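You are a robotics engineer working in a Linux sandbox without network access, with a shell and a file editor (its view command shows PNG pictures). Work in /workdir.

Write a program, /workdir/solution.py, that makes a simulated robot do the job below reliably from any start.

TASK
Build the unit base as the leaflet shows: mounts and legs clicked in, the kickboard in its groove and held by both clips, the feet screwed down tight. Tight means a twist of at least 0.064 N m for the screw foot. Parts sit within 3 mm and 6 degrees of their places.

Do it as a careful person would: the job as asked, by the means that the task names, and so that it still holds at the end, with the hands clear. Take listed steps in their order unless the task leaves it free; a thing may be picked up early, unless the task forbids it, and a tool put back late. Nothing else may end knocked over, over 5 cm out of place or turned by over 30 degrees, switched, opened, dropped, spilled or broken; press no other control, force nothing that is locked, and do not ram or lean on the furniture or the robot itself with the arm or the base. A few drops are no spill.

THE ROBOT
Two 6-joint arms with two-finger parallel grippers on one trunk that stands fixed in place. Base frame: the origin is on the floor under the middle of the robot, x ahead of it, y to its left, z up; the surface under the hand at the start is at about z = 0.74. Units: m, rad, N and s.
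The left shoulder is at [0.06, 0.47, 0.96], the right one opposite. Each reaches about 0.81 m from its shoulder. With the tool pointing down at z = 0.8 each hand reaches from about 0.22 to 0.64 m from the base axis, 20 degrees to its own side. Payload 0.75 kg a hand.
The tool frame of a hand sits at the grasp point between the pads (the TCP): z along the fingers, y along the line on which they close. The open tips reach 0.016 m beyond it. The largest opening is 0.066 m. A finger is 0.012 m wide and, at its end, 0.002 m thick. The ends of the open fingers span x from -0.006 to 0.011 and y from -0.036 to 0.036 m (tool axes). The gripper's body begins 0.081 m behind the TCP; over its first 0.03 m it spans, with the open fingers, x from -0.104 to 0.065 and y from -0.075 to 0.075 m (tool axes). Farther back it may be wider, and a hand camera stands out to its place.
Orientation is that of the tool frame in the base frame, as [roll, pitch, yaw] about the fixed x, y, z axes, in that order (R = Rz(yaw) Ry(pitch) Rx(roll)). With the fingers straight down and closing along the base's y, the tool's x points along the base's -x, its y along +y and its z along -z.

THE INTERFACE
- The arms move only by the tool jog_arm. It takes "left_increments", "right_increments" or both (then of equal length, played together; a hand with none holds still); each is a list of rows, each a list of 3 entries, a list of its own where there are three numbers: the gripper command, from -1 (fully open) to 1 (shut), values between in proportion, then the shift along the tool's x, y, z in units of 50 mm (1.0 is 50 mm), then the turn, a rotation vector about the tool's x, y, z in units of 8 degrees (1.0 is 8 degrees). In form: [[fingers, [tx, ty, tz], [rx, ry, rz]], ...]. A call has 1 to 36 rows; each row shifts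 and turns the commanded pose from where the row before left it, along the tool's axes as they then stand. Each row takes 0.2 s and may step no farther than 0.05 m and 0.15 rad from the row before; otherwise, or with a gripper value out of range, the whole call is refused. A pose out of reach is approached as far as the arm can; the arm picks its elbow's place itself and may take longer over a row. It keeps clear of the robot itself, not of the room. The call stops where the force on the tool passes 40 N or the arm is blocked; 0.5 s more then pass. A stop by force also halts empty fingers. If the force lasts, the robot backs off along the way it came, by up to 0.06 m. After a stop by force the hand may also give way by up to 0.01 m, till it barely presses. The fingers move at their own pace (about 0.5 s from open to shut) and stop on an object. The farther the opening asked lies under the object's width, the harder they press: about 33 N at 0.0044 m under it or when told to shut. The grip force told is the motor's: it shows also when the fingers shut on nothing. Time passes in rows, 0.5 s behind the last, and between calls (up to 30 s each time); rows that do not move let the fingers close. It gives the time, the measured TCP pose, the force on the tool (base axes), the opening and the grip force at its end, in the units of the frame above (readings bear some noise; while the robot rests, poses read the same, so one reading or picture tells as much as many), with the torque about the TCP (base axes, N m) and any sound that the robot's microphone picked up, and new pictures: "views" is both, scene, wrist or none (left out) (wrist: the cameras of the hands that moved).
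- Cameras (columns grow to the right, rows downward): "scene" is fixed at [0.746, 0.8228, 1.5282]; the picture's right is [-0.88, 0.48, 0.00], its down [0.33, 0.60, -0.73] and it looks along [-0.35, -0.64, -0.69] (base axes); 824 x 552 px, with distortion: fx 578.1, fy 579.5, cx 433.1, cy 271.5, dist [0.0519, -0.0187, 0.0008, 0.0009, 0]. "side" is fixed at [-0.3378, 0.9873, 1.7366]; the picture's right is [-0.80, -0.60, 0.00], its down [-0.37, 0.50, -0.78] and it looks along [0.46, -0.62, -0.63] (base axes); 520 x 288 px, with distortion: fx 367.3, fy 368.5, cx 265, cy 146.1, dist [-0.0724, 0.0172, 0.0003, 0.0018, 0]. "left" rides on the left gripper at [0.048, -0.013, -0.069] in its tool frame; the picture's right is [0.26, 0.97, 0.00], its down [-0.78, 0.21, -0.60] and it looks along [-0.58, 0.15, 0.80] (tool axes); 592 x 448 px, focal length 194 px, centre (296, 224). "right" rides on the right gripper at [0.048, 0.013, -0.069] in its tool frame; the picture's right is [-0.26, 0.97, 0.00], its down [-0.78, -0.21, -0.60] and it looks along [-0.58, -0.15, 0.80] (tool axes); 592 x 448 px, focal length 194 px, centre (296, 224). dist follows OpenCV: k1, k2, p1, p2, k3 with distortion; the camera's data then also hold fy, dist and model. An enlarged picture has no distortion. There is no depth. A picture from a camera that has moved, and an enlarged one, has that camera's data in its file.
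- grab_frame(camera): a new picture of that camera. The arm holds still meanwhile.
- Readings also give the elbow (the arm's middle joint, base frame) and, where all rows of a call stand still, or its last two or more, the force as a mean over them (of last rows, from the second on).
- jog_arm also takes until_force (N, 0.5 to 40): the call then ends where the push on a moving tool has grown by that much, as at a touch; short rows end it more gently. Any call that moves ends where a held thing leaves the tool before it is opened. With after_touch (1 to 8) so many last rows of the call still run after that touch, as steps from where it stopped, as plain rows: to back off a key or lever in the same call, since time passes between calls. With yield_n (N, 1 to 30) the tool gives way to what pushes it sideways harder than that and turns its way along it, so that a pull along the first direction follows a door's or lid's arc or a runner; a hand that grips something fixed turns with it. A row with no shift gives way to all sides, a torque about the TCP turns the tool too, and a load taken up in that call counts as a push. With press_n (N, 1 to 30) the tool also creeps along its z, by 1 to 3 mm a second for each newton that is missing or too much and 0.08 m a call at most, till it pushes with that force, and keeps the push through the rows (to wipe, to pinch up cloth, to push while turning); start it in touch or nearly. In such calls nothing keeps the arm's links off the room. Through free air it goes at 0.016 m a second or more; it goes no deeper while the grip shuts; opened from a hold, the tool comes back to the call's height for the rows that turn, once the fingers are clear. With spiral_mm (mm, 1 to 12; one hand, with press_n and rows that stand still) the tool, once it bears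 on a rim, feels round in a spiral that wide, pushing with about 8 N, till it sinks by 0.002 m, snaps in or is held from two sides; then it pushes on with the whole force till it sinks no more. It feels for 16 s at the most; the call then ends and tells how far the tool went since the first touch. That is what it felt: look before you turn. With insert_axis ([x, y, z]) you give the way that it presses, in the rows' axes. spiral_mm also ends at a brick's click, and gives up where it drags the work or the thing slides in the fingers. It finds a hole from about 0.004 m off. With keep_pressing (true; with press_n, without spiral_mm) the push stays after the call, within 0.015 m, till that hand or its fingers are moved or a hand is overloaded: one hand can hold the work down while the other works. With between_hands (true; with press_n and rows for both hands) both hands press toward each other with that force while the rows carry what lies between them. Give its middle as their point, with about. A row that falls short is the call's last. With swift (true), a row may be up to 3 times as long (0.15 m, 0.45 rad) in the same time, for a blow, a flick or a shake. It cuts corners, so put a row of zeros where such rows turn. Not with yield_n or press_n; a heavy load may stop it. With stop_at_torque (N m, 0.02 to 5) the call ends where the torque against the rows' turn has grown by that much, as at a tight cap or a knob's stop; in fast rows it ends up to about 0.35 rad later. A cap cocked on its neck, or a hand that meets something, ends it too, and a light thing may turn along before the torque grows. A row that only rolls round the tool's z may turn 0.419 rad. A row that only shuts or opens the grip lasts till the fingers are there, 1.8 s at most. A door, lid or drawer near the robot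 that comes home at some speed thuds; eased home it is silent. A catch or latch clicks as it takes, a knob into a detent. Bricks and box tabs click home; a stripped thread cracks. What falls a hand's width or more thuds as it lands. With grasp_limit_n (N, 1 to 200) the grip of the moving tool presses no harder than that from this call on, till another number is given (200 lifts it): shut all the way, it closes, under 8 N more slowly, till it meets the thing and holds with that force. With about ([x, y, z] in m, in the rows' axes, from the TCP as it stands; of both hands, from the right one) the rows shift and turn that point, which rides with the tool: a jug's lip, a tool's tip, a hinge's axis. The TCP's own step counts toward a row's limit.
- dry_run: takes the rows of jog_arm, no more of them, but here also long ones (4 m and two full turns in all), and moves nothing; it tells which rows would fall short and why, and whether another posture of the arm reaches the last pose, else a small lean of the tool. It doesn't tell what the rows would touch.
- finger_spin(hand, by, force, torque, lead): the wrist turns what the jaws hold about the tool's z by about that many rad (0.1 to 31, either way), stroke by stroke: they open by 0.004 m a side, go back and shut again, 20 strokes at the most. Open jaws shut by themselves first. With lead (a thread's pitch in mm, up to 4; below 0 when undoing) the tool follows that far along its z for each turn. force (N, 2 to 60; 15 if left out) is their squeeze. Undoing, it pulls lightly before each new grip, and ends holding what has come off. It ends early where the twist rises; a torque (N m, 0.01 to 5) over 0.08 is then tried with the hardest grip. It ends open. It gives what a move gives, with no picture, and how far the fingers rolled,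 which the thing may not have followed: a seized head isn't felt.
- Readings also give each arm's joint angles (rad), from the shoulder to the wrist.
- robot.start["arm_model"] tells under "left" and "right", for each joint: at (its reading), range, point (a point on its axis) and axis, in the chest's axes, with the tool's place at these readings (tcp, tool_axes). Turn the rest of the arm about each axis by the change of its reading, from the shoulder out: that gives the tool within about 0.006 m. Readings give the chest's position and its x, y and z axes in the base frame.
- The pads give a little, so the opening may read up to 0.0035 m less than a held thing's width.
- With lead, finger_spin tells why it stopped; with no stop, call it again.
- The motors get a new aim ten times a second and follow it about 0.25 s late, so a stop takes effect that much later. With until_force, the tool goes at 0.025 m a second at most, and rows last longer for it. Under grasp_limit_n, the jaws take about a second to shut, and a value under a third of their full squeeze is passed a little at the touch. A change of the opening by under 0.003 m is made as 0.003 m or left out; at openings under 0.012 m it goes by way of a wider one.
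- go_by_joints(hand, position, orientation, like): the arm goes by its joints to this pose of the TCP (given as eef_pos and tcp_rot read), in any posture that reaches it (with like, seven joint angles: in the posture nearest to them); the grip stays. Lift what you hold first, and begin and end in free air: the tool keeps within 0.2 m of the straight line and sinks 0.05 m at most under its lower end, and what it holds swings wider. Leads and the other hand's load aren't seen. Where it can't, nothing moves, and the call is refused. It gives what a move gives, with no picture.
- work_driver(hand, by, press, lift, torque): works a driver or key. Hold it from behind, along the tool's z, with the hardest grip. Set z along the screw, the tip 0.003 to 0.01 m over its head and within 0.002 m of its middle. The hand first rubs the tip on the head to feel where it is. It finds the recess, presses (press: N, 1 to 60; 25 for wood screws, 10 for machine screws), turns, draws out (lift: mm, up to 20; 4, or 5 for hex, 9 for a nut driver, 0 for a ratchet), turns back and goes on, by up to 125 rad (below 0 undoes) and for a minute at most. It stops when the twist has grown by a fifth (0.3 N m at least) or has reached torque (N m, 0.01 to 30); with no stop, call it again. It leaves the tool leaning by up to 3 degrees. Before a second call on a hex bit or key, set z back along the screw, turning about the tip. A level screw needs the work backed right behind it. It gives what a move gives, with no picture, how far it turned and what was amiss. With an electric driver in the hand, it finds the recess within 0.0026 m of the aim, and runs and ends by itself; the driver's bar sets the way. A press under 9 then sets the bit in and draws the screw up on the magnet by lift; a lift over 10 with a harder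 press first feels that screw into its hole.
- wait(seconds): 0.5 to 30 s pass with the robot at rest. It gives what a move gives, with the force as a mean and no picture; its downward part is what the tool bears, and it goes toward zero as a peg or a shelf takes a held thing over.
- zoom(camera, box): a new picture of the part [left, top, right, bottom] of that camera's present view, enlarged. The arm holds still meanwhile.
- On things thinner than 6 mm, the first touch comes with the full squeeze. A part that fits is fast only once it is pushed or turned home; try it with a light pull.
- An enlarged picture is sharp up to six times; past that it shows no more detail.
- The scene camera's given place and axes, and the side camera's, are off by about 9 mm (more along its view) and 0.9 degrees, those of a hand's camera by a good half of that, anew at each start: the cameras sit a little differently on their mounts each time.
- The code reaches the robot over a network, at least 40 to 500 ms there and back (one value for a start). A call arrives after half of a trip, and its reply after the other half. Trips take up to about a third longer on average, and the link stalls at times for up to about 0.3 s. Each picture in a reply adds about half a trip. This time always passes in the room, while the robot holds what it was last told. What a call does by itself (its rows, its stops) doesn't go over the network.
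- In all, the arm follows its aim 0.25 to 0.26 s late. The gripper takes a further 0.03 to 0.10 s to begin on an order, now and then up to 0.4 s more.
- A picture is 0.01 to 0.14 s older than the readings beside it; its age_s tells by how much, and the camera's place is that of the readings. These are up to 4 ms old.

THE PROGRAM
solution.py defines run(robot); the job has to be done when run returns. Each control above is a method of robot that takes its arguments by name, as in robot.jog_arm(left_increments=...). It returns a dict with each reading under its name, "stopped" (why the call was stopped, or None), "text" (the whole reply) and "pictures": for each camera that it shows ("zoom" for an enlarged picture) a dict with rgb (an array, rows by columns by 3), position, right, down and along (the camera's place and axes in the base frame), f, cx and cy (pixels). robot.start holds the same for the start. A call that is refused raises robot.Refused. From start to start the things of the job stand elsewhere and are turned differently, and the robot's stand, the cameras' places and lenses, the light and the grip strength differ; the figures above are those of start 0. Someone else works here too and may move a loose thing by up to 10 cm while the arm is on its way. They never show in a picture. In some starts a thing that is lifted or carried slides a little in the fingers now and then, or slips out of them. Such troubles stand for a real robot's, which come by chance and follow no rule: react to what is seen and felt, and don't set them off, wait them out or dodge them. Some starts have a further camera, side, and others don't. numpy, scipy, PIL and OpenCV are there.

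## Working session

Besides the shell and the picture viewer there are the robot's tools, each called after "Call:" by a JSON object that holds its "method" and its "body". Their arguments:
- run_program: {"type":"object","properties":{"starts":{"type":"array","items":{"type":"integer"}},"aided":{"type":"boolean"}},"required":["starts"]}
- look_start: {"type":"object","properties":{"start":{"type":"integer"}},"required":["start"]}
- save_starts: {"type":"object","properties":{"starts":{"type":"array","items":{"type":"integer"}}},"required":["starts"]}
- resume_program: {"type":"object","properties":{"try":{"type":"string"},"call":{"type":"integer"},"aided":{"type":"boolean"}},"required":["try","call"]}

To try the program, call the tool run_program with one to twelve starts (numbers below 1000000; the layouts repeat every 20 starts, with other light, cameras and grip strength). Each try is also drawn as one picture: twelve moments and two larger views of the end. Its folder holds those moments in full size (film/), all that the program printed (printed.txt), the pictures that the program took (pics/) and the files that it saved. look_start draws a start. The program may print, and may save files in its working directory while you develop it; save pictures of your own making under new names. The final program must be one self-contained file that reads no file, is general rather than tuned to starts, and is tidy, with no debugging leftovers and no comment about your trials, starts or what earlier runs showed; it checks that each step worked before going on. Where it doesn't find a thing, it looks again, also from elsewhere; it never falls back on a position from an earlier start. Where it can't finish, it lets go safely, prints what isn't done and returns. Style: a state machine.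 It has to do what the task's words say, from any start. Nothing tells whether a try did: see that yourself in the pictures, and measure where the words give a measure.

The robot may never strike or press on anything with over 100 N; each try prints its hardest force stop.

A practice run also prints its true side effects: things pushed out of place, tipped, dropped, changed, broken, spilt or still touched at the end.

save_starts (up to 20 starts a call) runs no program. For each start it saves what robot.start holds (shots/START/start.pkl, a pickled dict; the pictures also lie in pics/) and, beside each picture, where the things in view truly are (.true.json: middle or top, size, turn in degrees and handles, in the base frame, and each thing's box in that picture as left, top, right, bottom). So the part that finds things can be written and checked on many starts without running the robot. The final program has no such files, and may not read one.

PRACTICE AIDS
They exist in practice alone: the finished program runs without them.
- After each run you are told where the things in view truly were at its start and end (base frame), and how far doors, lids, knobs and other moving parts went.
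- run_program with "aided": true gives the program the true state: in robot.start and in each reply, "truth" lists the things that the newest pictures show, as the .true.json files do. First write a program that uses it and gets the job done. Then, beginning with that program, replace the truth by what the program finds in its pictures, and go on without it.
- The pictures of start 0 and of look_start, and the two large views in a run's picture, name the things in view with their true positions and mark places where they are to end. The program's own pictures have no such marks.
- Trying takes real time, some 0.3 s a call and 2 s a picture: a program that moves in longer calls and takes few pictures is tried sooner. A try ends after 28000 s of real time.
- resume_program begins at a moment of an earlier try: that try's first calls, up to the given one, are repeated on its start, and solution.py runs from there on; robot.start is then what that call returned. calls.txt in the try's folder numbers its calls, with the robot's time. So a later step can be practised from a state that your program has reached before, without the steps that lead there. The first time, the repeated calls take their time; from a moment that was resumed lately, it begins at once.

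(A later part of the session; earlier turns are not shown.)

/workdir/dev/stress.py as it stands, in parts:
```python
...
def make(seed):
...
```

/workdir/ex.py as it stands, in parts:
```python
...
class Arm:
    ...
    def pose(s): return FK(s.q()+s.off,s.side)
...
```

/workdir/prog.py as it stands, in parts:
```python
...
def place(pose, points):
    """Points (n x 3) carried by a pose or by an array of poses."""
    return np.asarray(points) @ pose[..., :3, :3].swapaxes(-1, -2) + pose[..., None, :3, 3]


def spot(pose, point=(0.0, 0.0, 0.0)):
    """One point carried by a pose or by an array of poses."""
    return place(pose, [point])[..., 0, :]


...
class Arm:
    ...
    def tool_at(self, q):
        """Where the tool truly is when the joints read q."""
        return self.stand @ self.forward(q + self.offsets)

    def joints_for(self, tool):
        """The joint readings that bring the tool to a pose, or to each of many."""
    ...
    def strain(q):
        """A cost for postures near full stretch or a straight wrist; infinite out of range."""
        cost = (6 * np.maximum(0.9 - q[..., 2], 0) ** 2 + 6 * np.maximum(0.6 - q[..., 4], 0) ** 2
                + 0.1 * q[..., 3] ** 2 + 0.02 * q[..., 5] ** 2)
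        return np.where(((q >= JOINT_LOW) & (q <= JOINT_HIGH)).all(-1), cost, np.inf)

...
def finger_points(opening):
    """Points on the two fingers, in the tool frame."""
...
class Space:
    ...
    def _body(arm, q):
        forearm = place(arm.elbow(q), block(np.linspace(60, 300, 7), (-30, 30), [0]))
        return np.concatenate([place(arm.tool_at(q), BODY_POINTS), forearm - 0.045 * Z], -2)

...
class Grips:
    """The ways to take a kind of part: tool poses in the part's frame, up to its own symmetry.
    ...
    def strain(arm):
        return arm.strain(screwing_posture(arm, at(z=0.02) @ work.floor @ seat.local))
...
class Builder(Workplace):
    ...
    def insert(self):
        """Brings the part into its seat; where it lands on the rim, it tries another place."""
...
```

```bash
cd /workdir; cat src/b_parts.py src/d_space.py; cat dev/far2.py dev/s12.py dev/plan.py dev/stress.py
```

```text
# ------------------------------------------------------------------------------------- parts

TABLE = 0.74
FLOOR_HALF = np.array([0.15, 0.14])
FLOOR_THICKNESS = 0.018
GROOVE = (-0.1208, -0.1033)
HOLES = lattice((-0.1, 0.1), (-0.068, 0.09))
HOLE_RADIUS = 0.0075
PAD = np.array([0.003, 0.0, 0.006])


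def lathe(*rings):
    """Corners of a convex turned shape, from (radius, height) pairs in mm."""
    angle = np.arange(48) * np.pi / 24
    return np.concatenate([np.c_[r * np.cos(angle), r * np.sin(angle), np.full(48, z)]
                           for r, z in rings]) / 1000


def block(xs, ys, zs):
    """Corners of a box, from its limits in mm."""
    return lattice(xs, ys, zs) / 1000


@dataclass(eq=False)
class Kind:
    """A kind of part. Its frame lies at the end that goes down, with z along its axis."""
    name: str
    colour: str
    pieces: list        # convex pieces that make up its shape
    tilts: tuple        # the tilts (degrees) at which it can rest on a level top
    holds: list         # height, width and steepest lean (degrees) of each place to grip it
    entry: float        # how far it goes down from the rim of its seat
    play: float         # how far off the middle of its seat it still goes in
    snaps: bool = False
    round: bool = True
    convex: bool = False
    halt: float = 0.0   # how far over its seat it stops, to be aimed anew
    bulk: float = 0.0   # the height about which it looks much the same end for end

    def __post_init__(self):
        self.corners = np.concatenate(self.pieces)
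        self.hulls = [self.corners] if self.convex else self.pieces
        self.caught = self.halt + min(0.55 * (self.entry - self.halt), 0.006)
        self.middle = np.array([0.0, 0.0, self.corners[:, 2].max() / 2])
        self.flip = at(z=self.bulk) @ ry(np.pi) @ at(z=-self.bulk)

    def resting(self, tilt, yaw):
        """The pose in which it rests on the plane z = 0, with its middle over the origin."""
        pose = rz(yaw) @ rx(np.radians(tilt)) @ at(*-self.middle)
        return at(z=-place(pose, self.corners)[:, 2].min()) @ pose


RAILS = [block((x - 13, x + 13), (8, 16), (45, 82)) for x in (-100, 100)]
KICKBOARD_STAND = block((-65, 65), (-31, 31), (-5, 27))
FLOOR_BLOCK = block((-150, 150), (-140, 140), (-18, 0))
ROBOT_STAND = block((-300, 175), (-900, 900), (740, 835))
HOLDER = block((-76, 76), (-76, 76), (0, 17))
MOUNT = Kind('mount', 'black', [lathe((7, 0), (7, 10)), lathe((28, 10.5), (28, 14), (27, 15)),
                                lathe((20.5, 15), (20.5, 35))],
             (0, 27, 109, 180), [(0.03, 0.041, 60)], 0.0105, 0.0005, snaps=True)
LEG = Kind('leg', 'black', [lathe((15, 0), (16, 1), (16, 20)), lathe((18, 20), (18, 52)),
                            lathe((16, 52), (16, 84), (15, 85))],
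           (0, 90), [(0.069, 0.032, 90), (0.042, 0.036, 130)], 0.020, 0.001, snaps=True,
           bulk=0.0425)
KICKBOARD = Kind('kickboard', 'green',
                 [block((x, x + 30), (-8, 8), (0, 88)) for x in range(-150, 150, 30)],
                 (0, 90), [(0.068, 0.016, 40)], 0.005, 0.004, round=False, convex=True)
CLIP = Kind('clip', 'orange', [lathe((20.5, 0), (20.5, 16)), block((-3, 3), (-33, -19), (0, 16)),
                               block((-8.7, 8.7), (-35, -32), (0, 16))],
            (0,), [(0.013, 0.041, 40)], 0.033, 0.001, round=False, halt=0.023)
FOOT = Kind('foot', 'grey', [lathe((9, 0), (10.3, 2), (10.3, 20)),
                             lathe((23.6, 20), (24.6, 21), (24.6, 35), (23.6, 36))],
            (0, 52, 90, 180), [(0.030, 0.0495, 130)], 0.0085, 0.001, bulk=0.028)
KINDS = (MOUNT, LEG, KICKBOARD, CLIP, FOOT)
FOOT_TIGHT = 0.0695
FOOT_PITCH = 0.004


@dataclass(eq=False)
class Part:
    """A loose part and where it was last seen."""
    kind: Kind
    pose: np.ndarray


@dataclass(eq=False)
class Seat:
    """A place for a part, in the frame of the floor board's upper face."""
    kind: Kind
    local: np.ndarray
    seen: np.ndarray = None  # where its part was last seen to sit
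    filled: bool = False
    snapped: bool = False
    done: bool = False
    tries: int = 0           # how often its part was seen to be not quite home


def make_seats():
    """All seats, in the order of the leaflet's steps."""
    return ([Seat(MOUNT, at(x, y, -0.0105)) for x, y in HOLES]
            + [Seat(LEG, at(x, y, 0.0045)) for x, y in HOLES]
            + [Seat(KICKBOARD, at(0.0, np.mean(GROOVE), -0.005))]
            + [Seat(CLIP, at(x, y, 0.0565)) for x, y in HOLES if y < 0]
            + [Seat(FOOT, at(x, y, 0.081)) for x, y in HOLES])


def aim_clips(seats, kickboard):
    """Turns the clips' seats so that their tabs point at the rails of the seated kickboard."""
    for seat in (seat for seat in seats if seat.kind is CLIP):
        hole = spot(seat.local)
        way = spot(kickboard, (hole[0], 0.0105, 0.06)) - hole
        seat.local = at(*hole) @ rz(np.arctan2(way[0], -way[1]))


def solids_of(kind, pose):
    """The convex solids that a part takes up."""
    return [place(pose, piece) for piece in kind.pieces + (RAILS if kind is KICKBOARD else [])]


# -------------------------------------------------------------------------------- free space

CELL = 0.0025
GRID_LOW, GRID_SHAPE = np.array([-0.1, -0.9]), (440, 720)
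GRID = GRID_LOW + CELL * np.stack(np.indices(GRID_SHAPE), -1)
UNSEEN_HEIGHT = 0.81  # up to here there may be a part that has been moved since it was seen


def fill_hull(image, points, value=1):
    """Paints the convex hull of (column, row) points."""
    corners = np.round(np.clip(points, -8000, 8000) * 16).astype(np.int32)
    cv2.fillConvexPoly(image, cv2.convexHull(corners), value, shift=4)
    return image


def grown(image, radius):
    size = 2 * int(round(radius)) + 1
    return cv2.dilate(image, cv2.getStructuringElement(cv2.MORPH_ELLIPSE, (size, size)))


def footprint(points):
    """The grid cells under the convex hull of some points."""
    cells = (points[:, 1::-1] - GRID_LOW[::-1]) / CELL
    return fill_hull(np.zeros(GRID_SHAPE, np.uint8), cells) > 0


def look_up(image, points):
    """The values of a grid map under some points."""
    cells = np.round((points[..., :2] - GRID_LOW) / CELL).astype(int)
    cells = np.clip(cells, 0, np.array(GRID_SHAPE) - 1)
    return image[cells[..., 0], cells[..., 1]]


def bare_ground():
    """Heights of the table and of the robot's own stand."""
    heights = np.full(GRID_SHAPE, TABLE, np.float32)
    heights[footprint(ROBOT_STAND)] = ROBOT_STAND[:, 2].max()
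    heights[np.hypot(GRID[..., 0] - 0.06, abs(GRID[..., 1]) - 0.47) < 0.075] = 1.0
    return heights


def finger_points(opening):
    """Points on the two fingers, in the tool frame."""
    points = []
    for back in (0, 4, 9, 15, 22, 31, 42, 55, 70):
        half, thick = 5 + 0.29 * back, 2.5 + 0.48 * back
        points += [(3 + x * half, side * (500 * opening + y * thick), 15.5 - back)
                   for x in (-1, 0, 1) for y in (0, 1) for side in (-1, 1)]
    return np.array(points) / 1000


BODY_POINTS = np.concatenate([
    block(np.linspace(-104, 65, 9), np.linspace(-75, 75, 8), [-81]),
    block((-104, -20, 65), (-75, 0, 75), [-111]),
    block((35, 55, 72), (-35, 0, 35), [-56]),
    block((-45, 45), (-45, 45), (-160, -230))])


class Space:
    """A height map of all that the hand, the forearm and a carried part have to stay above."""

    def __init__(self, ground, solids):
        self.heights = ground.copy()
        for points in solids:
            under = footprint(points)
            self.heights[under] = np.maximum(self.heights[under], points[:, 2].max())
        self.maps = {margin: grown(self.heights, margin / 1000 / CELL) for margin in (2, 7, 12, 25)}

    def gap(self, points, margin):
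        """The least height of points over all that lies within a margin (mm) beside them."""
        return (points[..., 2] - look_up(self.maps[margin], points)).min(-1)

    @staticmethod
    def _body(arm, q):
        forearm = place(arm.elbow(q), block(np.linspace(60, 300, 7), (-30, 30), [0]))
        return np.concatenate([place(arm.tool_at(q), BODY_POINTS), forearm - 0.045 * Z], -2)

    def crowding(self, arm, q, opening):
        """A cost for postures that come close to things; infinite where they would touch."""
        fingers, body = place(arm.tool_at(q), finger_points(opening)), self._body(arm, q)
        cost = (0.6 * (self.gap(fingers, 7) < 0) + 0.15 * (self.gap(fingers, 12) < 0)
                + np.clip(1 - self.gap(body, 25) / 0.02, 0, 1))
        return np.where((self.gap(fingers, 2) > 0) & (self.gap(body, 12) > 0.004), cost, np.inf)

    def headroom(self, arm, q, margin, ground=TABLE):
        """The least height over things along a path, for the arm and for what it carries."""
        hand = np.concatenate([finger_points(arm.opening or 0.05), *arm.load])
        points = np.concatenate([place(arm.tool_at(q), hand), self._body(arm, q)], -2)
        return np.minimum(self.gap(points, margin), points[..., 2].min(-1) - ground).min(-1)

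    @staticmethod
    def _climb(arm, q, height):
        """The path from a posture up to a height, drawn in as far as the reach asks."""
        tool = arm.tool_at(q)
        inward = unit((arm.shoulder - spot(tool)) * [1, 1, 0])
        rise = max(height - tool[2, 3], 0)
        for pull in (0.0, 0.01, 0.02, 0.04, 0.06, 0.09, 0.12, -0.03, -0.06):
            top = at(*(rise * Z + pull * inward)) @ tool
            if np.isfinite(arm.strain(arm.joints_for(top))):
                path = np.vstack([q, arm.joints_for(straight(tool, top, 0.012))])
                if abs(np.diff(path, axis=0)).max() < 0.4:
                    return path
        return q[None]

    def route(self, arm, goal):
        """Three legs to a posture: up, across at the lowest clear height, and down."""
        best, best_room = None, -np.inf
        for height in np.arange(0.80, 1.13, 0.02):
            up, down = self._climb(arm, arm.goal, height), self._climb(arm, goal, height)[::-1]
            probe = arm.forward(np.linspace(up[-1], down[0], 20))
            length = sum(max(norm(step[:3]), 0.22 * norm(step[3:]))
                         for step in map(step_of, inv(probe[:-1]) @ probe[1:]))
            across = np.linspace(up[-1], down[0], int(length / 0.012) + 2)
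            room = (min(self.headroom(arm, across, 25, UNSEEN_HEIGHT) - 0.025, 0)
                    + min(self.headroom(arm, np.vstack([up, down]), 2) + 0.004, 0))
            if room > best_room + 0.002:
                best, best_room = (up, across, down), room
            if room >= 0:
                break
        return best
import sys; sys.path.insert(0,'/workdir')
from dev.st import *
b=state('039_start210',int(sys.argv[1]))
part=[p for p in b.parts if p.kind is LEG][0]
print(spot(part.pose,LEG.middle),part.pose[:3,2],[a.offsets*1e3 for a in b.arms])
space=b.space(without=[part]);arm=b.arms[1]
for nip in(False,True):
    g=Grips(LEG,nip);tools=part.pose@TURNS[:,None]@g.tools
    q=arm.joints_for(tools);s=arm.strain(q);s2=arm.strain(arm.joints_for(LIFT@tools))
    ok=np.isfinite(s)&(tools[...,2,2]<-0.4);print('reach',ok.sum(),'with lift',(ok&np.isfinite(s2)).sum())
    rows=[]
    for i,j in np.argwhere(ok):
        fingers,body=place(arm.tool_at(q[i,j]),finger_points(g.openings[j])),space._body(arm,q[i,j])
        rows.append((i*10,np.degrees(np.arccos(-tools[i,j,2,2])).round(),spot(g.tools[j],PAD)[2]*1e3,g.openings[j]*1e3,q[i,j,2],arm.joints_for(LIFT@tools[i,j])[2],space.gap(fingers,2)*1e3,space.gap(body,12)*1e3))
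    rows=np.array(rows);rows=rows[(rows[:,6]>-3)&(rows[:,7]>-15)];print(rows[:40])
import sys; sys.path.insert(0,'/workdir')
from dev.stress import *
from dev.map import mapim
b,s=make(int(sys.argv[1]));simulate(b,'x');mapim(b)
import pickle
for p in b.parts: print(p.kind.name,(spot(p.pose,p.kind.middle)*1e3).round(0),np.degrees(yaw_of(p.pose)).round())
print(spot(b.floor),[int(s.filled) for s in b.seats])
seats=b.empty_seats(b.open_seats()[0].kind);kind=seats[0].kind;parts=[p for p in b.parts if p.kind is kind]
g=Grips(kind);space=b.space(without=parts)
for p in parts: c=rate_taking(b,g,p)[0];print('take',np.isfinite(c).sum(1),c.min(1))
for t in seats: c=g.rate_seat(b.arms,space,b.seat_pose(t))[0];print('put',np.isfinite(c).sum(1),c.min(1))
import sys; sys.path.insert(0,'/workdir')
from dev.st import *
import os
def simulate(b,name):
    out=[];t0=time.time()
    lean=lambda T:np.degrees(np.arccos(np.clip(-T[2,2],-1,1)))+.5
    state=b.choose
    for it in range(70):
        try: state=state()
        except Trouble as t: out.append('STUCK '+str(t));break
        n=state.__name__
        if n=='finish':break
        if n=='make_room': out.append('ROOM'+'n'*b.nipping)
        elif n=='drag_floor': sh=b.drag[1];b.floor=at(*sh)@b.floor;out.append('SHIFT(%d,%d)'%tuple(sh[:2]*1e3));state=b.choose
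        elif n=='tighten': t=b.pending.pop();t.done=True;out[-1]+='r%d'%(1e3*min(norm((spot(b.seat_pose(t))-a.shoulder)[:2]) for a in b.arms));state=b.choose
        elif n=='examine':
            p=b.move.part;kind=p.kind;seats=b.empty_seats(kind);m=plan_move(b,[p],seats) if seats else plan_aside(b,p);b.move=None
            T=m.part.pose@inv(m.held);sw=abs(np.degrees(np.arcsin(T[2,1])))
            out.append('%s%s%d%s/%d%s'%(kind.name[0].upper(),m.arm.side[0],lean(T),'s%d'%sw if sw>12 else '',lean(b.floor@m.goal@inv(m.held)),'' if m.seat else '>'+'%d'%(np.degrees(tilt_of(m.goal))+.5)+'t'*bool(place(m.goal,kind.corners)[:,2].min()<-.01))+'N'*bool(m.opening-m.width<0.01))
            if m.seat: m.seat.filled=True;m.seat.done=kind is not FOOT;b.parts.remove(m.part);b.hindered=b.nipping=False
            else: m.part.pose=b.floor@m.goal
            state=b.choose
        elif n!='choose': out.append(n);break
    print(name,'%.0fs'%(time.time()-t0),' '.join(out),flush=True)
if __name__=='__main__':
  for s in sys.argv[1:]:
    if ':' in s: b=state(s.split(':')[0],int(s.split(':')[1]));b.move=b.doubt=None;b.pending=[]
    else:
        s=int(s);d=pickle.load(open(f'dev/w{s}.pkl','rb'));b=Builder(start(s%20));b.__dict__.update(d);K={k.name:k for k in KINDS}
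        b.parts=[Part(K[n],p) for n,p in d['parts']]
    simulate(b,s)
import sys; sys.path.insert(0,'/workdir')
from dev.st import *
from dev.plan import simulate
import os
BASES=[int(os.path.basename(f)[1:-4]) for f in sorted(glob.glob('/workdir/dev/w[0-9]*.pkl'))]
def make(seed):
    r=np.random.default_rng(seed);s=BASES[seed%len(BASES)]
    d=pickle.load(open(f'dev/w{s}.pkl','rb'));b=Builder(start(s%20));b.__dict__.update(d);K={k.name:k for k in KINDS}
    b.parts=[Part(K[n],p) for n,p in d['parts']]
    for p in b.parts:
        k=p.kind;mid=spot(p.pose,k.middle)
        if k is KICKBOARD or look_up(b.ground,mid)>TABLE+0.005 or (k is FOOT and tilt_of(p.pose)>0.1): continue
        space=b.space(without=[p]);sh=b.arms[0 if k in(MOUNT,CLIP) else 1].shoulder
        tilt=r.choice([0,90,90,90]) if k is LEG else r.choice([0,0,0,0,0,52]) if k is FOOT else 0
        for _ in range(200):
            xy=mid[:2]+r.uniform(-0.06,0.06,2);pose=at(*xy,TABLE)@k.resting(tilt,r.uniform(0,6.28))
            c=place(pose,k.corners);c=np.vstack([c,(c+c.mean(0))/2]);c[:,2]=TABLE+0.001
            if norm(xy-sh[:2])<(0.74 if k is LEG else 0.7) and xy[0]<0.73 and space.gap(c,12)>0 and look_up(ndimage.binary_erosion(b.table,iterations=6),c).all(): p.pose=pose;break
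    return b,s
if __name__=='__main__':
    for seed in eval(sys.argv[1]):
        b,s=make(seed);simulate(b,f'{seed}({s})')
```

```bash
cd /workdir; export OMP_NUM_THREADS=1; python3 dev/far2.py 643 2>&1 | head -60; python3 dev/s12.py 12 2>&1 | tail -30; cat src/c_arm.py | sed -n 1,140p
```

```text
[ 0.7  -0.18  0.76] [0.96 0.29 0.  ] [array([ 10.68,  -3.54,  -2.1 , -17.33,  36.9 ,  56.61]), array([ 15.87,   2.85,   5.09, -34.46, -12.86, -13.49])]
reach 16 with lift 16
[[ 80.    41.    42.    50.     0.79   0.82   2.02 -11.81]
 [ 80.    41.    44.57  50.     0.76   0.79  -0.99 -14.82]
 [ 90.    40.    42.    50.     0.85   0.87   6.59  -2.56]
 [ 90.    40.    44.57  50.     0.82   0.84   3.53  -5.63]
 [260.    41.    42.    50.     0.74   0.77   2.02  -3.06]
 [270.    40.    42.    50.     0.8    0.82   6.59   3.07]
 [270.    40.    44.57  50.     0.77   0.79   3.53   0.01]
 [280.    41.    42.    50.     0.84   0.86   2.98   3.7 ]
 [280.    41.    44.57  50.     0.81   0.83  -0.05   0.67]
 [290.    44.    42.    50.     0.86   0.88  -1.23   3.56]]
reach 16 with lift 16
[[ 80.    41.    42.    50.     0.79   0.82   2.02 -11.81]
 [ 80.    41.    44.57  50.     0.76   0.79  -0.99 -14.82]
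 [ 90.    40.    42.    50.     0.85   0.87   6.59  -2.56]
 [ 90.    40.    44.57  50.     0.82   0.84   3.53  -5.63]
 [260.    41.    42.    50.     0.74   0.77   2.02  -3.06]
 [270.    40.    42.    50.     0.8    0.82   6.59   3.07]
 [270.    40.    44.57  50.     0.77   0.79   3.53   0.01]
 [280.    41.    42.    50.     0.84   0.86   2.98   3.7 ]
 [280.    41.    44.57  50.     0.81   0.83  -0.05   0.67]
 [290.    44.    42.    50.     0.86   0.88  -1.23   3.56]]
x 32s Ml0/0 SHIFT(-25,20) Ml0/0 Ml0/0 Ml10/10 Lr0/0 Lr41/50>0 Ll0/0 Lr0/0>90t Lr30/60>0 Ll0/0 Lr10/0>90t Lr30/60>0 Ll10/10 SHIFT(-7,-52) SHIFT(-5,-55) Kl0/0 Cl0/0 ROOM ROOMn STUCK there is no way to take a clip to its seat
foot [ 661. -244.  758.] 65.0
foot [ 499. -410.  758.] -119.0
foot [ 305. -381.  758.] 93.0
foot [ 283. -261.  758.] 168.0
clip [207. 330. 748.] 45.0
[0.35 0.02 0.76] [1, 1, 1, 1, 1, 1, 1, 1, 1, 1, 0, 0, 0, 0, 0]
take [0 0] [inf inf]
put [12 59] [0.44 0.16]


# -------------------------------------------------------------------------------------- arms

UPPER_ARM, BEND = np.hypot(0.3, 0.05955), np.arctan2(0.05955, 0.3)
FOREARM, HAND = 0.3, 0.1997
FULL_OPENING, JAW_ROOM = 0.066, 0.014
JOINT_LOW = np.array([-2.0, -0.9, 0.50, -2.0, 0.28, -2.9])
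JOINT_HIGH = np.array([2.0, 1.19, 2.75, 2.0, 2.08, 2.9])
STIFFNESS = np.array([100.0, 300.0, 300.0, 50.0, 100.0, 50.0])
RUN_UP = np.array([0.02, 0.035, 0.028, 0.02, 0.02, 0.02])


def camera_of(picture):
    """The pose of a picture's camera, as the joints' readings give it."""
    axes = np.transpose([picture[name] for name in ('right', 'down', 'along')])
    return pose_of(np.r_[picture['position'], Rotation.from_matrix(axes).as_rotvec()])


class Arm:
    """One soft arm. Its commands make up for sag, joint friction and the force it exerts."""

    def __init__(self, robot, side):
        self.robot, self.side = robot, side
        self.sign = 1 if side == 'left' else -1
        self.shoulder = np.array([0.06, 0.47 * self.sign, 0.96])
        self.reply = robot.start
        self.pose = self._read_pose()
        self.offsets, self.stand = np.zeros(6), np.eye(4)
        self.eye = self.nominal_eye = inv(self.pose) @ camera_of(robot.start['pictures'][side])
        self.wood, self.white = np.zeros(3), 0.0
        self.sag = np.array([0.0, -0.015, -0.007, 0.0, 0.0, 0.0])
        self.slack = np.array([0.005, 0.012, 0.007, 0.003, 0.003, 0.004])
        self.bearing, self.trim = np.zeros(6), np.zeros(6)
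        self.force = np.zeros(3)
        self.opening = FULL_OPENING
        self.load, self.sight = [], None
        self.sounds = []
        self.command, self.goal, self.anchored = self.pose, self.joints(), False

    # Kinematics

    def adopt(self, errors):
        """Takes on errors of the joint readings, of the camera's mount and of the arm's stand."""
        self.offsets, self.eye = errors[:6], self.nominal_eye @ pose_of(errors[6:12])
        self.stand = at(*self.shoulder) @ pose_of(errors[12:]) @ at(*-self.shoulder)

    def elbow(self, q):
        return (at(*self.shoulder) @ rz(q[..., 0]) @ ry(q[..., 1] + BEND) @ at(z=UPPER_ARM)
                @ ry(q[..., 2] - BEND - np.pi / 2))

    def forward(self, q):
        return (self.elbow(q) @ at(FOREARM) @ rx(q[..., 3]) @ ry(q[..., 4]) @ rx(q[..., 5])
                @ at(HAND) @ ry(np.pi / 2))

    def jacobian(self, q):
        tool = self.forward(q)
        steps = [step_of(inv(tool) @ moved) for moved in self.forward(q + 1e-5 * np.eye(6))]
        return np.kron(np.eye(2), tool[:3, :3]) @ np.transpose(steps) / 1e-5

    def tool_at(self, q):
        """Where the tool truly is when the joints read q."""
        return self.stand @ self.forward(q + self.offsets)

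    def joints_for(self, tool):
        """The joint readings that bring the tool to a pose, or to each of many."""
        tool = inv(self.stand) @ tool
        wrist = tool[..., :3, 3] - HAND * tool[..., :3, 2] - self.shoulder
        out, up = norm(wrist[..., :2], axis=-1), wrist[..., 2]
        span = np.hypot(out, up)
        cosine = (UPPER_ARM ** 2 + span ** 2 - FOREARM ** 2) / (2 * UPPER_ARM * span)
        raised = np.arctan2(out, up) - np.arccos(np.clip(cosine, -1, 1))
        pitch = np.arctan2(UPPER_ARM * np.cos(raised) - up, out - UPPER_ARM * np.sin(raised))
        heading = np.arctan2(wrist[..., 1], wrist[..., 0])
        rest = ry(-pitch) @ rz(-heading) @ tool @ ry(-np.pi / 2)
        return np.stack([heading, raised - BEND, pitch + np.pi / 2 - raised + BEND,
                         np.arctan2(rest[..., 1, 0], -rest[..., 2, 0]),
                         np.arccos(np.clip(rest[..., 0, 0], -1, 1)),
                         np.arctan2(rest[..., 0, 1], rest[..., 0, 2])], -1) - self.offsets

    @staticmethod
    def strain(q):
        """A cost for postures near full stretch or a straight wrist; infinite out of range."""
        cost = (6 * np.maximum(0.9 - q[..., 2], 0) ** 2 + 6 * np.maximum(0.6 - q[..., 4], 0) ** 2
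                + 0.1 * q[..., 3] ** 2 + 0.02 * q[..., 5] ** 2)
        return np.where(((q >= JOINT_LOW) & (q <= JOINT_HIGH)).all(-1), cost, np.inf)

    def facing(self, point, lean=0.0, sway=0.0, roll=0.0):
        """A tool pose at a point: fingers down, then leaning outward, sideways, and rolled."""
        heading = np.arctan2(*(point - self.shoulder)[1::-1])
        return at(*point) @ rz(heading) @ ry(np.pi - lean) @ rx(sway) @ rz(roll)

    # Readings

    def read(self, name):
        return np.array(self.reply[f'{self.side}_{name}'])

    def _read_pose(self):
        turn = Rotation.from_euler('xyz', self.read('tcp_rot')).as_rotvec()
        return pose_of(np.r_[self.read('eef_pos'), turn])

    def joints(self):
        """The joint readings, refined by the finer reading of the tool's pose."""
        q = np.delete(self.read('joint angles'), 2)
        q[[0, 3, 5]] *= -self.sign
        tool = self.forward(q)
        miss = np.kron(np.eye(2), tool[:3, :3]) @ step_of(inv(tool) @ self.pose)
        weight = np.diag([1, 1, 1, 0.3, 0.3, 0.3])
        slope = weight @ self.jacobian(q)
        return q + np.linalg.solve(slope.T @ slope + 0.01 * np.eye(6), slope.T @ weight @ miss)

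    def tool(self):
        return self.tool_at(self.joints())

    def holds(self, width):
        return abs(self.read('width') + 0.001 - width) < 0.0035

    def twist(self):
        """The torque against a roll of the tool, with that of the joint's own friction."""
        return -self.pose[:3, 2] @ self.read('wrist_torque')

    def has_heard(self, sound):
        return any(sound in line for line in self.sounds)

    # Commands

    def _take(self, reply):
        self.reply = reply
        self.pose = self._read_pose()
        self.sounds += [line for line in reply['text'].splitlines() if line.startswith('heard')]
        if reply['stopped']:
            self.command, self.goal = self.pose, self.joints()
            self.force, self.trim, self.anchored = np.zeros(3), np.zeros(6), False
            raise Trouble(f'{self.side} arm: {reply["stopped"]}')

    def _play(self, commands, **options):
        """Sends joint commands, one row each, or more where the step is long."""
        grip, rows = 1 - 2 * self.opening / FULL_OPENING, []
        for target in self.forward(np.array(commands)):
            for pose in straight(self.command, target, 0.029):
```

```bash
cd /workdir; export OMP_NUM_THREADS=1; cat > dev/s12b.py <<'EOF'
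import sys; sys.path.insert(0,'/workdir')
from dev.stress import *
b,s=make(12)
part=min([p for p in b.parts if p.kind is CLIP],key=lambda p:spot(p.pose)[0])
print(spot(part.pose))
space=b.space(without=[part]);arm=b.arms[0]
g=Grips(CLIP);tools=part.pose@g.tools
q=arm.joints_for(tools);s=arm.strain(q);s2=arm.strain(arm.joints_for(LIFT@tools))
np.set_printoptions(precision=2,suppress=True,linewidth=160)
for j in range(len(tools)):
    fingers,body=place(arm.tool_at(q[j]),finger_points(g.openings[j])),space._body(arm,q[j])
    if np.isfinite(s[j]): print(j,np.degrees(np.arccos(-tools[j,2,2])).round(),q[j],np.isfinite(s[j]),np.isfinite(s2[j]),np.round([space.gap(fingers,2)*1e3,space.gap(body,12)*1e3,space.gap(body,7)*1e3],1))
EOF
python3 dev/s12b.py | head -70; cat lay.py | head -30
```

```text
[0.21 0.33 0.74]
1 0.0 [-0.76  0.17  2.66  0.    0.3  -2.85] True True [ -87.5 -160.   -18.2]
3 0.0 [-0.75  0.18  2.66  0.    0.3  -2.58] True True [ -87.5 -160.  -160. ]
4 0.0 [-0.77  0.18  2.66 -0.    0.3   2.64] True True [ -36.5 -160.  -160. ]
5 0.0 [-0.76  0.18  2.64 -0.    0.31  0.03] True True [-76.5 -20.  -20. ]
6 0.0 [-0.77  0.18  2.64 -0.    0.31  0.29] True True [-87.5 -20.  -20. ]
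7 0.0 [-0.76  0.18  2.64  0.    0.31 -0.23] True True [-60.5 -20.  -20. ]
8 0.0 [-0.77  0.18  2.64 -0.    0.31  0.55] True True [-87.5 -20.  -20. ]
9 0.0 [-0.75  0.18  2.64  0.    0.31 -0.49] True True [-36.5 -20.  -20. ]
13 10.0 [-0.84  0.24  2.55  0.16  0.51 -2.81] True True [-87.4 -26.5  -7.1]
14 10.0 [-0.7   0.24  2.55 -0.15  0.52  2.85] True True [-18.  -31.1 -31.1]
25 10.0 [-0.77  0.26  2.52  0.01  0.54  0.02] True True [-75.  -15.4 -15.4]
26 10.0 [-0.81  0.26  2.52  0.08  0.54  0.17] True True [-86.3 -15.4 -15.4]
27 10.0 [-0.72  0.26  2.52 -0.07  0.54 -0.14] True True [-58.4 -15.4 -15.4]
28 10.0 [-0.85  0.25  2.53  0.16  0.52  0.32] True True [-87.4 -15.4 -15.4]
29 10.0 [-0.68  0.25  2.53 -0.14  0.52 -0.29] True True [-18.  -15.4 -15.4]
45 20.0 [-0.77  0.35  2.39  0.01  0.75  0.01] True True [-73.6 -27.7 -20.5]
46 20.0 [-0.84  0.35  2.4   0.11  0.74  0.12] True True [-85.1 -15.2 -15.2]
47 20.0 [-0.7   0.35  2.39 -0.09  0.75 -0.1 ] True True [-44.6 -35.  -35. ]
48 20.0 [-0.91  0.34  2.42  0.21  0.72  0.23] True True [-89.2 -36.8 -36.8]
49 20.0 [-0.63  0.34  2.41 -0.19  0.72 -0.21] True True [  2.4 -35.  -35. ]
65 30.0 [-0.77  0.46  2.26  0.01  0.95  0.01] True True [-65.5 -37.2 -37.2]
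66 30.0 [-0.86  0.45  2.27  0.12  0.94  0.1 ] True True [-83.7 -28.5 -17.9]
67 30.0 [-0.68  0.45  2.27 -0.09  0.94 -0.08] True True [-51.2 -58.3 -58.3]
68 30.0 [-0.95  0.44  2.3   0.23  0.91  0.18] True True [-87.7 -60.2 -60.2]
69 30.0 [-0.59  0.44  2.3  -0.2   0.91 -0.16] True True [  2.3 -58.3 -58.3]
85 40.0 [-0.77  0.57  2.14  0.01  1.13  0.01] True True [-66.3 -55.1 -55.1]
86 40.0 [-0.88  0.56  2.15  0.13  1.12  0.08] True True [-86.1 -43.4 -29.8]
87 40.0 [-0.67  0.56  2.15 -0.1   1.12 -0.06] True True [-58.8 -82.2 -82.2]
88 40.0 [-0.98  0.55  2.19  0.24  1.09  0.15] True True [-87.3 -84.1 -84.1]
89 40.0 [-0.57  0.55  2.18 -0.21  1.09 -0.13] True True [  2.5 -82.3 -82.3]
import json,glob,pickle,numpy as np
def truth(s):
    seen={}
    for f in sorted(glob.glob(f'/workdir/shots/{s}/pics/*.true.json')):
        d=json.load(open(f));d=d if isinstance(d,list) else d['things'] if 'things' in d else list(d.values())[0]
        for t in d:seen[(t['name'],tuple(t['centre']))]=t
    return list(seen.values())
if __name__=='__main__':
  for s in range(20):
    st=pickle.load(open(f'shots/{s}/start.pkl','rb'));T=truth(s)
    b=[t for t in T if t['name']=='unit floor'][0]
    legs=[t for t in T if t['name']=='unit leg']
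    f=lambda t:'(%d,%d,%d y%d t%d)'%(*(np.array(t['centre'])*1e3),t['yaw'],t['tilt'])
    print(s,len(T),st['chest position'],'' if np.allclose(st['chest axes'],np.eye(3)) else st['chest axes'],f(b),'L',*map(f,legs))
```

```bash
cd /workdir; sed -n 140,271p src/c_arm.py; cat src/h_robot.py
```

```text
            for pose in straight(self.command, target, 0.029):
                step = step_of(inv(self.command) @ pose)
                rows.append([grip, (step[:3] / 0.05).tolist(), (np.degrees(step[3:]) / 8).tolist()])
                self.command = pose
        for first in range(0, len(rows), 36):
            self._take(self.robot.jog_arm(**{f'{self.side}_increments': rows[first:first + 36]},
                                          **options))

    def _torque(self, q, force):
        slope = self.jacobian(q + self.offsets)
        lever = self.tool_at(q)[:3, :3] @ PAD
        return slope.T @ np.r_[force, np.cross(lever, force)]

    def _aim(self, q):
        """The command under which the joints come to rest at q."""
        give = self._torque(q, self.force) / STIFFNESS if self.force.any() else 0.0
        stretch = max(1.0, (norm((spot(self.forward(q)) - self.shoulder)[:2]) / 0.4) ** 2)
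        sag = self.sag * [1, stretch, 1, 1, 1, 1]
        return q + sag + self.trim + self.slack * self.bearing + give

    def anchor(self):
        """Makes the commanded pose known again; the hand has to be in free air."""
        if not self.anchored:
            self.goal, self.bearing = self.joints(), np.zeros(6)
            self.command = self.forward(self._aim(self.goal))
            turn = Rotation.from_matrix(self.command[:3, :3]).as_euler('xyz')
            try:
                self._take(self.robot.go_by_joints(
                    hand=self.side, position=spot(self.command).tolist(), orientation=turn.tolist(),
                    like=self.read('joint angles').tolist()))
                self.anchored = True
            except self.robot.Refused:
                self.command = self.pose

    def follow(self, path):
        """Moves along joint positions, taking up the slack of each joint that turns back."""
        commands = []
        for q in path:
            before = self.bearing
            self.bearing = np.clip(before + (q - self.goal) / 0.001, -1, 1)
            if abs(self.bearing - before).max() > 0.9:
                commands.append(self._aim(self.goal) - 0.15 * self.slack * self.bearing)
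            commands.append(self._aim(q))
            self.goal = q
        self._play(commands)

    def within_range(self, path):
        if ((path < JOINT_LOW - 0.13) | (path > JOINT_HIGH + 0.1)).any():
            raise Trouble(f'{self.side} arm: out of reach')
        return path

    def miss(self, tool, point=PAD):
        """How far a point that rides with the tool is from where a tool pose would put it."""
        return spot(tool, point) - spot(self.tool(), point)

    def slide(self, tool, stride=0.005):
        """Moves the tool straight to a pose."""
        way = straight(self.tool_at(self.goal), tool, stride)
        self.follow(self.within_range(self.joints_for(way)))

    def reach(self, tool, least, most):
        """Slides to a pose and corrects a lag within limits; tells how far off the tool stays."""
        self.slide(tool)
        for _ in range(2):
            if not least < norm(self.miss(tool)) < most:
                break
            lag = self.goal - self.joints()
            self.bearing = np.clip(self.bearing + np.clip(lag / 0.003, -1, 1), -1, 1)
            self.trim = self.trim + 0.6 * lag
            self.rest()
        return norm(self.miss(tool))

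    def settle(self, tool, point, tolerance):
        """Comes down to a pose with a run-up in each joint, till a point is right.

        The first go ends a little higher, for the sag at this place is not known yet.
        """
        self.goal, below = self.within_range(self.joints_for(at(z=[0, -0.008]) @ tool))
        self.bearing = np.where(below >= self.goal, 1.0, -1.0)
        run_up = self.bearing * RUN_UP + below - self.goal

        def come_down():
            self._play([self._aim(self.goal) - k * run_up for k in (1.2, 1, 0.5, 0.25, 0.1, 0)])

        if not self.trim.any():
            goal, self.goal = self.goal, 2 * self.goal - below
            come_down()
            self.goal, self.trim = goal, np.clip(0.9 * (self.goal - self.joints()), -0.02, 0.02)
        for gain in (0.7, 0.6, 0.5, 0.4, 0.0):
            come_down()
            miss = norm(self.miss(tool, point) * [1, 1, 0.3])
            if not tolerance < miss < 0.02:
                break
            self.trim = self.trim + gain * (self.goal - self.joints())
        if miss > 0.004:
            self.anchored = False
            raise Trouble(f'{self.side} arm: does not come to its aim')

    def push(self, force):
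        """Exerts a force from where the tool now is; a force of zero lets it relax."""
        self.goal, self.force = self.joints(), np.array(force, float)
        self.bearing = np.tanh(self._torque(self.goal, self.force) / STIFFNESS / 0.002)
        self._play([self._aim(self.goal)] * 3)

    def rest(self):
        self._play([self._aim(self.goal)])

    def set_jaws(self, opening, limit=200):
        self.opening = opening
        self._play([self._aim(self.goal)], grasp_limit_n=limit)
        self.rest()

    def let_go(self):
        """Unloads the arm, so that it does not spring away, and opens the jaws."""
        self.push(np.zeros(3))
        self.set_jaws(min(self.read('width') + JAW_ROOM + 0.004, FULL_OPENING))

    def roll(self, angle):
        """Turns the last joint alone, to an angle."""
        self.follow(np.linspace(self.goal, np.r_[self.goal[:5], angle], 40)[1:]
                    if abs(angle - self.goal[5]) > 0.5 else [np.r_[self.goal[:5], angle]])

    def measure_play(self):
        """Swings all joints a little to find their sag and the slack that friction leaves."""
        way, lags = np.array([1, 1, -1, 1, 1, 1]), []
        for start, end in ((0, 0.04), (0.04, 0)) * 3:
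            commands = [self.goal + self.sag + k * way for k in np.linspace(start, end, 6)[1:]]
            self._play(commands)
            lags.append(commands[-1] - self.joints())
        forth, back = np.mean(lags[2::2], 0), np.mean(lags[1::2], 0)
        self.slack = np.clip((forth - back) / 2 * way, 0.002, 0.02)
        self.sag, self.bearing = (forth + back) / 2, -way


# ------------------------------------------------------------------------ moving and looking

TABLE_POINTS = lattice(np.arange(0.2, 0.82, 0.03), np.arange(-0.75, 0.76, 0.03), [TABLE + 0.02])
ON_THE_TABLE = (0.001, 0.001, 0.0007, 0.003, 0.003, 0.005)
ON_THE_FLOOR = (0.003, 0.003, 0.0004, 0.005, 0.005, 0.005)


class Workplace:
    """The arms, what is known of the things on the table, and the ways to move and look."""

    def __init__(self, robot):
        self.robot = robot
        self.arms = [Arm(robot, 'left'), Arm(robot, 'right')]
        for arm in self.arms:
            arm.sight = View(robot.start['pictures'][arm.side], arm)
        self.active = None
        self.random = np.random.default_rng(0)
        self.floor = self.table = None
        self.seats, self.parts = make_seats(), []
        self.nipping = False  # whether there is no other way left to get at a part
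        self.setbacks = 0     # troubles since a seat was last filled
        self.ground = np.maximum(bare_ground(), np.where(GRID[..., 0] < 0.58, 0.86, 0.94))
        self.ground = self.ground.astype(np.float32)

    # What is known

    def seat_pose(self, seat):
        pose = self.floor @ seat.local
        if seat.kind is FOOT and seat.done:
            pose = pose @ at(z=FOOT_TIGHT - seat.local[2, 3])
        return pose

    def open_seats(self):
        """The seats that are not done in the first step of the leaflet that has any."""
        seats = [seat for seat in self.seats if not seat.done]
        return [seat for seat in seats if seat.kind is seats[0].kind]

    def empty_seats(self, kind):
        return [seat for seat in self.open_seats() if seat.kind is kind and not seat.filled]

    def filled_seats(self, kind):
        return [seat for seat in self.seats if seat.kind is kind and seat.filled]

    def is_on_floor(self, pose):
        return (abs(spot(inv(self.floor) @ pose)[:2]) < FLOOR_HALF).all()

    def things(self, without=()):
        """Kind and pose of each seated or loose part."""
        return ([(seat.kind, self.seat_pose(seat)) for seat in self.seats
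                 if seat.filled and seat not in without]
                + [(part.kind, part.pose) for part in self.parts if part not in without])

    def space(self, without=(), parts=True):
        solids = [] if self.floor is None else [place(self.floor, FLOOR_BLOCK)]
        for kind, pose in self.things(without) if parts else ():
            solids += solids_of(kind, pose)
        return Space(self.ground, solids)

    # Moving

    def travel(self, arm, goal):
        """Brings an arm to a posture, over everything, once the other arm has made room."""
        if self.active not in (arm, None):
            self.park(self.active)
        self.active = arm
        arm.force = np.zeros(3)
        up, across, down = self.space().route(arm, arm.within_range(goal))
        if len(up) > 2:
            arm.follow(up[1:])
        arm.trim = np.zeros(6)
        arm.anchor()
        arm.follow(np.vstack([across[::2], across[-1]]))
        if len(down) > 2:
            arm.follow(down[1:])

    def park(self, arm):
        self.active = arm
        self.travel(arm, arm.joints_for(arm.facing(np.array([0.36, 0.53 * arm.sign, 1.04]))))
        self.active = None

    # Looking

    def view(self, arm):
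        return View(self.robot.grab_frame(camera=arm.side)['pictures'][arm.side], arm)

    def close_up(self, arm, points):
        """An enlarged picture of some points."""
        size = arm.sight.size
        pixels = arm.sight.project(place(inv(arm.tool() @ arm.eye), points))
        low, high = np.clip([pixels.min(0) - 18, pixels.max(0) + 18], 0, size)
        half = size / 2 * np.clip(((high - low) / size).max(), 0.2, 1)
        middle = np.clip((low + high) / 2, half, size - half)
        box = np.r_[middle - half, middle + half].tolist()
        return View(self.robot.zoom(camera=arm.side, box=box)['pictures']['zoom'], arm)

    def outlooks(self, arm, tools, targets):
        """The safe postures among some tool poses, their cameras' places and what they show."""
        postures, space, sight = arm.joints_for(np.array(tools)), self.space(), arm.sight
        postures = postures[arm.strain(postures) < 0.5]
        postures = postures[space.headroom(arm, postures[:, None], 25) > 0.03]
        if not len(postures):
            raise Trouble('no place to look from')
        cameras = arm.tool_at(postures) @ arm.eye
        shown = sight.shows(place(sight.camera @ inv(cameras), targets), sight.hidden)
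        return postures, spot(cameras), shown

    def beside(self, arm, tool, point):
        """A tool pose near a given one, from which a point is seen from above, past the load."""
        tools = at(*place(TURNS[::2], [0.055 * X])[:, 0].T) @ tool
        postures, sight = arm.joints_for(tools), arm.sight
        pixels = sight.project(place(inv(tools @ arm.eye), [point]))
        hand = sight.project(place(inv(arm.eye), np.vstack([*arm.load, finger_points(0.035)])))
        room = np.min([norm(pixels - hand, axis=2).min(1), *(pixels[:, 0].T - 10),
                       *(sight.size * [1, 0.55] - pixels[:, 0]).T], 0)
        steepness = unit(spot(tools @ arm.eye) - point)[:, 2]
        merit = np.minimum(room, 45) + 60 * steepness - 10 * arm.strain(postures)
        merit[self.space().headroom(arm, postures[:, None], 7) < 0.005] = -np.inf
        return tools[merit.argmax()] if np.isfinite(merit.max()) else tool

    def visit(self, arm, postures):
        """Goes to each of some postures, with open jaws, and comes to rest there."""
        for q in postures:
            self.travel(arm, q)
            arm.opening = FULL_OPENING
            arm.rest()
            yield q

    def views(self, arm, targets, count, least=0.0):
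        """Yields wide views of the targets, from postures unlike each other."""
        draws = self.random.uniform([0.22, -0.08, 0.92, -0.4, -0.4, -1.7],
                                    [0.66, 0.62, 1.06, 0.6, 0.4, 1.7], (900, 6))
        draws[:, 1] *= arm.sign
        postures, eyes, shown = self.outlooks(
            arm, [arm.facing(draw[:3], *draw[3:]) for draw in draws], targets)
        distance = norm(targets - eyes[:, None], axis=2)
        worth = shown * np.minimum(0.36 / distance, 1) ** 3 * (shown.mean(1)[:, None] >= least)
        traits = np.c_[eyes / 0.25, postures[:, 3:] / 2.5]
        need, novelty, chosen = np.ones(len(targets)), np.ones(len(postures)), []
        for _ in range(count):
            best = (np.sqrt(worth @ need) * novelty).argmax()
            chosen.append(postures[best])
            need = need * (1 - 0.5 * worth[best])
            novelty = np.minimum(novelty, norm(traits - traits[best], axis=1))
        for _ in self.visit(arm, sorted(chosen, key=lambda q: q[0] * arm.sign)):
            yield self.view(arm)

    def close_views(self, arm, kind, pose, thing, count=2):
        """Enlarged, slanting and clear views of a part or a filled seat, from several sides."""
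        middle, corners = spot(pose, kind.middle), place(pose, kind.corners)
        draws = self.random.uniform([-0.14, -0.04, 0.06, -0.6, -0.6, -2.6],
                                    [0.08, 0.04, 0.2, 0.9, 0.6, 2.6], (1500, 6))
        targets = corners[::len(corners) // 24]
        postures, eyes, shown = self.outlooks(
            arm, [arm.facing(middle, *draw[3:]) @ at(*-draw[:3]) for draw in draws], targets)
        rays = eyes[:, None] - targets
        along = targets[:, None] + unit(rays)[:, :, None] * np.linspace(0.02, 0.15, 14)[:, None]
        clear = self.space(without=[thing]).gap(along, 2) > 0
        ways, distance = unit(eyes - middle), norm(eyes - middle, axis=1)
        cost = ((ways[:, 2] - 0.7) / 0.35) ** 2 + 3 * distance
        cost += 0.1 * norm(postures - arm.goal, axis=1) + 2 * (ways[:, :2] @ pose[:2, 2]) ** 2
        worth = (0.01 + (shown & clear).mean(1)) ** 2 * np.exp(-cost)
        chosen = []
        for _ in range(count):
            chosen.append(postures[worth.argmax()])
            worth = worth * np.minimum(norm(ways - ways[worth.argmax()], axis=1), 0.8)
        return [self.close_up(arm, corners) for _ in self.visit(arm, chosen)]

    def fit_floor(self, views, reaches, spread):
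        """Fits the floor board near where it was, leaving out what other things hide."""
        solids = [ROBOT_STAND] + [solid for thing in self.things() for solid in solids_of(*thing)]
        masks = [view.hidden | grown(view.cover(solids + view.load), 5) for view in views]
        return fit_edges(FLOOR_EDGES, views, levelled(self.floor), spread, reaches, masks)

    def track_floor(self, views):
        """Follows the floor board, which may have slid; gives the fit, or None if there is none."""
        for reaches, looseness in (((5, 3, 2), 1), ((20, 12, 7, 4, 2), [10, 10, 1, 1, 1, 10])):
            fit = self.fit_floor(views, reaches, np.multiply(ON_THE_TABLE, looseness))
            if fit.share > 0.8 or fit.expected < 20:
                self.floor = fit.pose
                return fit
        return None

    def track_seat(self, arm, seat, held):
        """Follows the floor board by its edges and by the posts of mount and leg at a seat.

        Tells whether it is where it was; the posts decide, where enough of them is in view.
        """
        edges = self.track_floor([self.view(arm)])
        seats = [other for other in self.seats[:self.seats.index(seat)]
                 if seat.kind is KICKBOARD or norm((other.local - seat.local)[:2, 3]) < 0.001]
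        if not seats:
            return bool(edges)
        main = seat if seat.kind is KICKBOARD else seats[:2][-1]
        pieces = [place(inv(main.local) @ other.local, piece)
                  for other in seats for piece in other.kind.pieces]
        posts = replace(seats[:2][-1].kind, pieces=pieces)
        pose, top = self.seat_pose(main), posts.holds[0][0] * Z
        view = self.close_up(arm, place(pose, posts.corners))
        others = self.things(without=seats) + [held]
        fit = fit_part(posts, pose, [view], others, ON_THE_FLOOR, FLOOR_TOP)
        if fit.share > 0.6 and fit.matched > 20:
            self.floor = at(*spot(fit.pose, top) - spot(pose, top)) @ self.floor
            return True
        return bool(edges) and fit.expected < 30
```

```bash
cd /workdir; export OMP_NUM_THREADS=1; python3 dev/s12.py 12 >/dev/null 2>&1; cat dev/map.py; ls v; cat dev/ed.py
```

```text
import sys; sys.path.insert(0,'/workdir')
from dev.st import *
def mapim(b,name='v/a.png',pts=()):
    h=b.space().heights;im=np.clip((h-0.74)/0.12,0,1)**.5*255
    im=cv2.applyColorMap(im.astype(np.uint8),cv2.COLORMAP_VIRIDIS);im[~b.table&(h<0.741)]=0
    for p in pts:
        c=((np.array(p[:2])-GRID_LOW)/CELL).astype(int);cv2.circle(im,(int(c[1]),int(c[0])),3,(0,0,255),-1)
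    im=im[90:400,60:660][::-1,::-1];cv2.imwrite(name,cv2.resize(im,None,fx=1.6,fy=1.6,interpolation=0))
if __name__=='__main__':
    b=state(sys.argv[1],int(sys.argv[2]));mapim(b)
    print('floor',spot(b.floor)*1e3,np.degrees(yaw_of(b.floor)))
    for p in b.parts: print(p.kind.name,(spot(p.pose,p.kind.middle)*1e3).round(0),p.pose[:3,2].round(2))
    print([int(s.filled)+int(s.done) for s in b.seats])
a.jpg
a.png
b.png
c.jpg
h0.png
h101.png
h102.png
h106.png
h109.png
h110.png
h111.png
h112.png
h113.png
h114.png
h118.png
h119.png
s0.txt
s1.txt
def sub(f,a,b,n=1):
    f=F.get(f,f);s=open(f).read();assert s.count(a)>=1,(f,a);open(f,'w').write(s.replace(a,b) if n==0 else s.replace(a,b,n))
def between(f,a,b,new):
    f=F.get(f,f);s=open(f).read();i=s.index(a);j=s.index(b,i) if b else len(s);open(f,'w').write(s[:i]+new+s[j:])
import glob
F={p.split('/')[-1][0]:p for p in glob.glob('/workdir/src/*.py')};F['w']='/workdir/dev/wrap.py'
```

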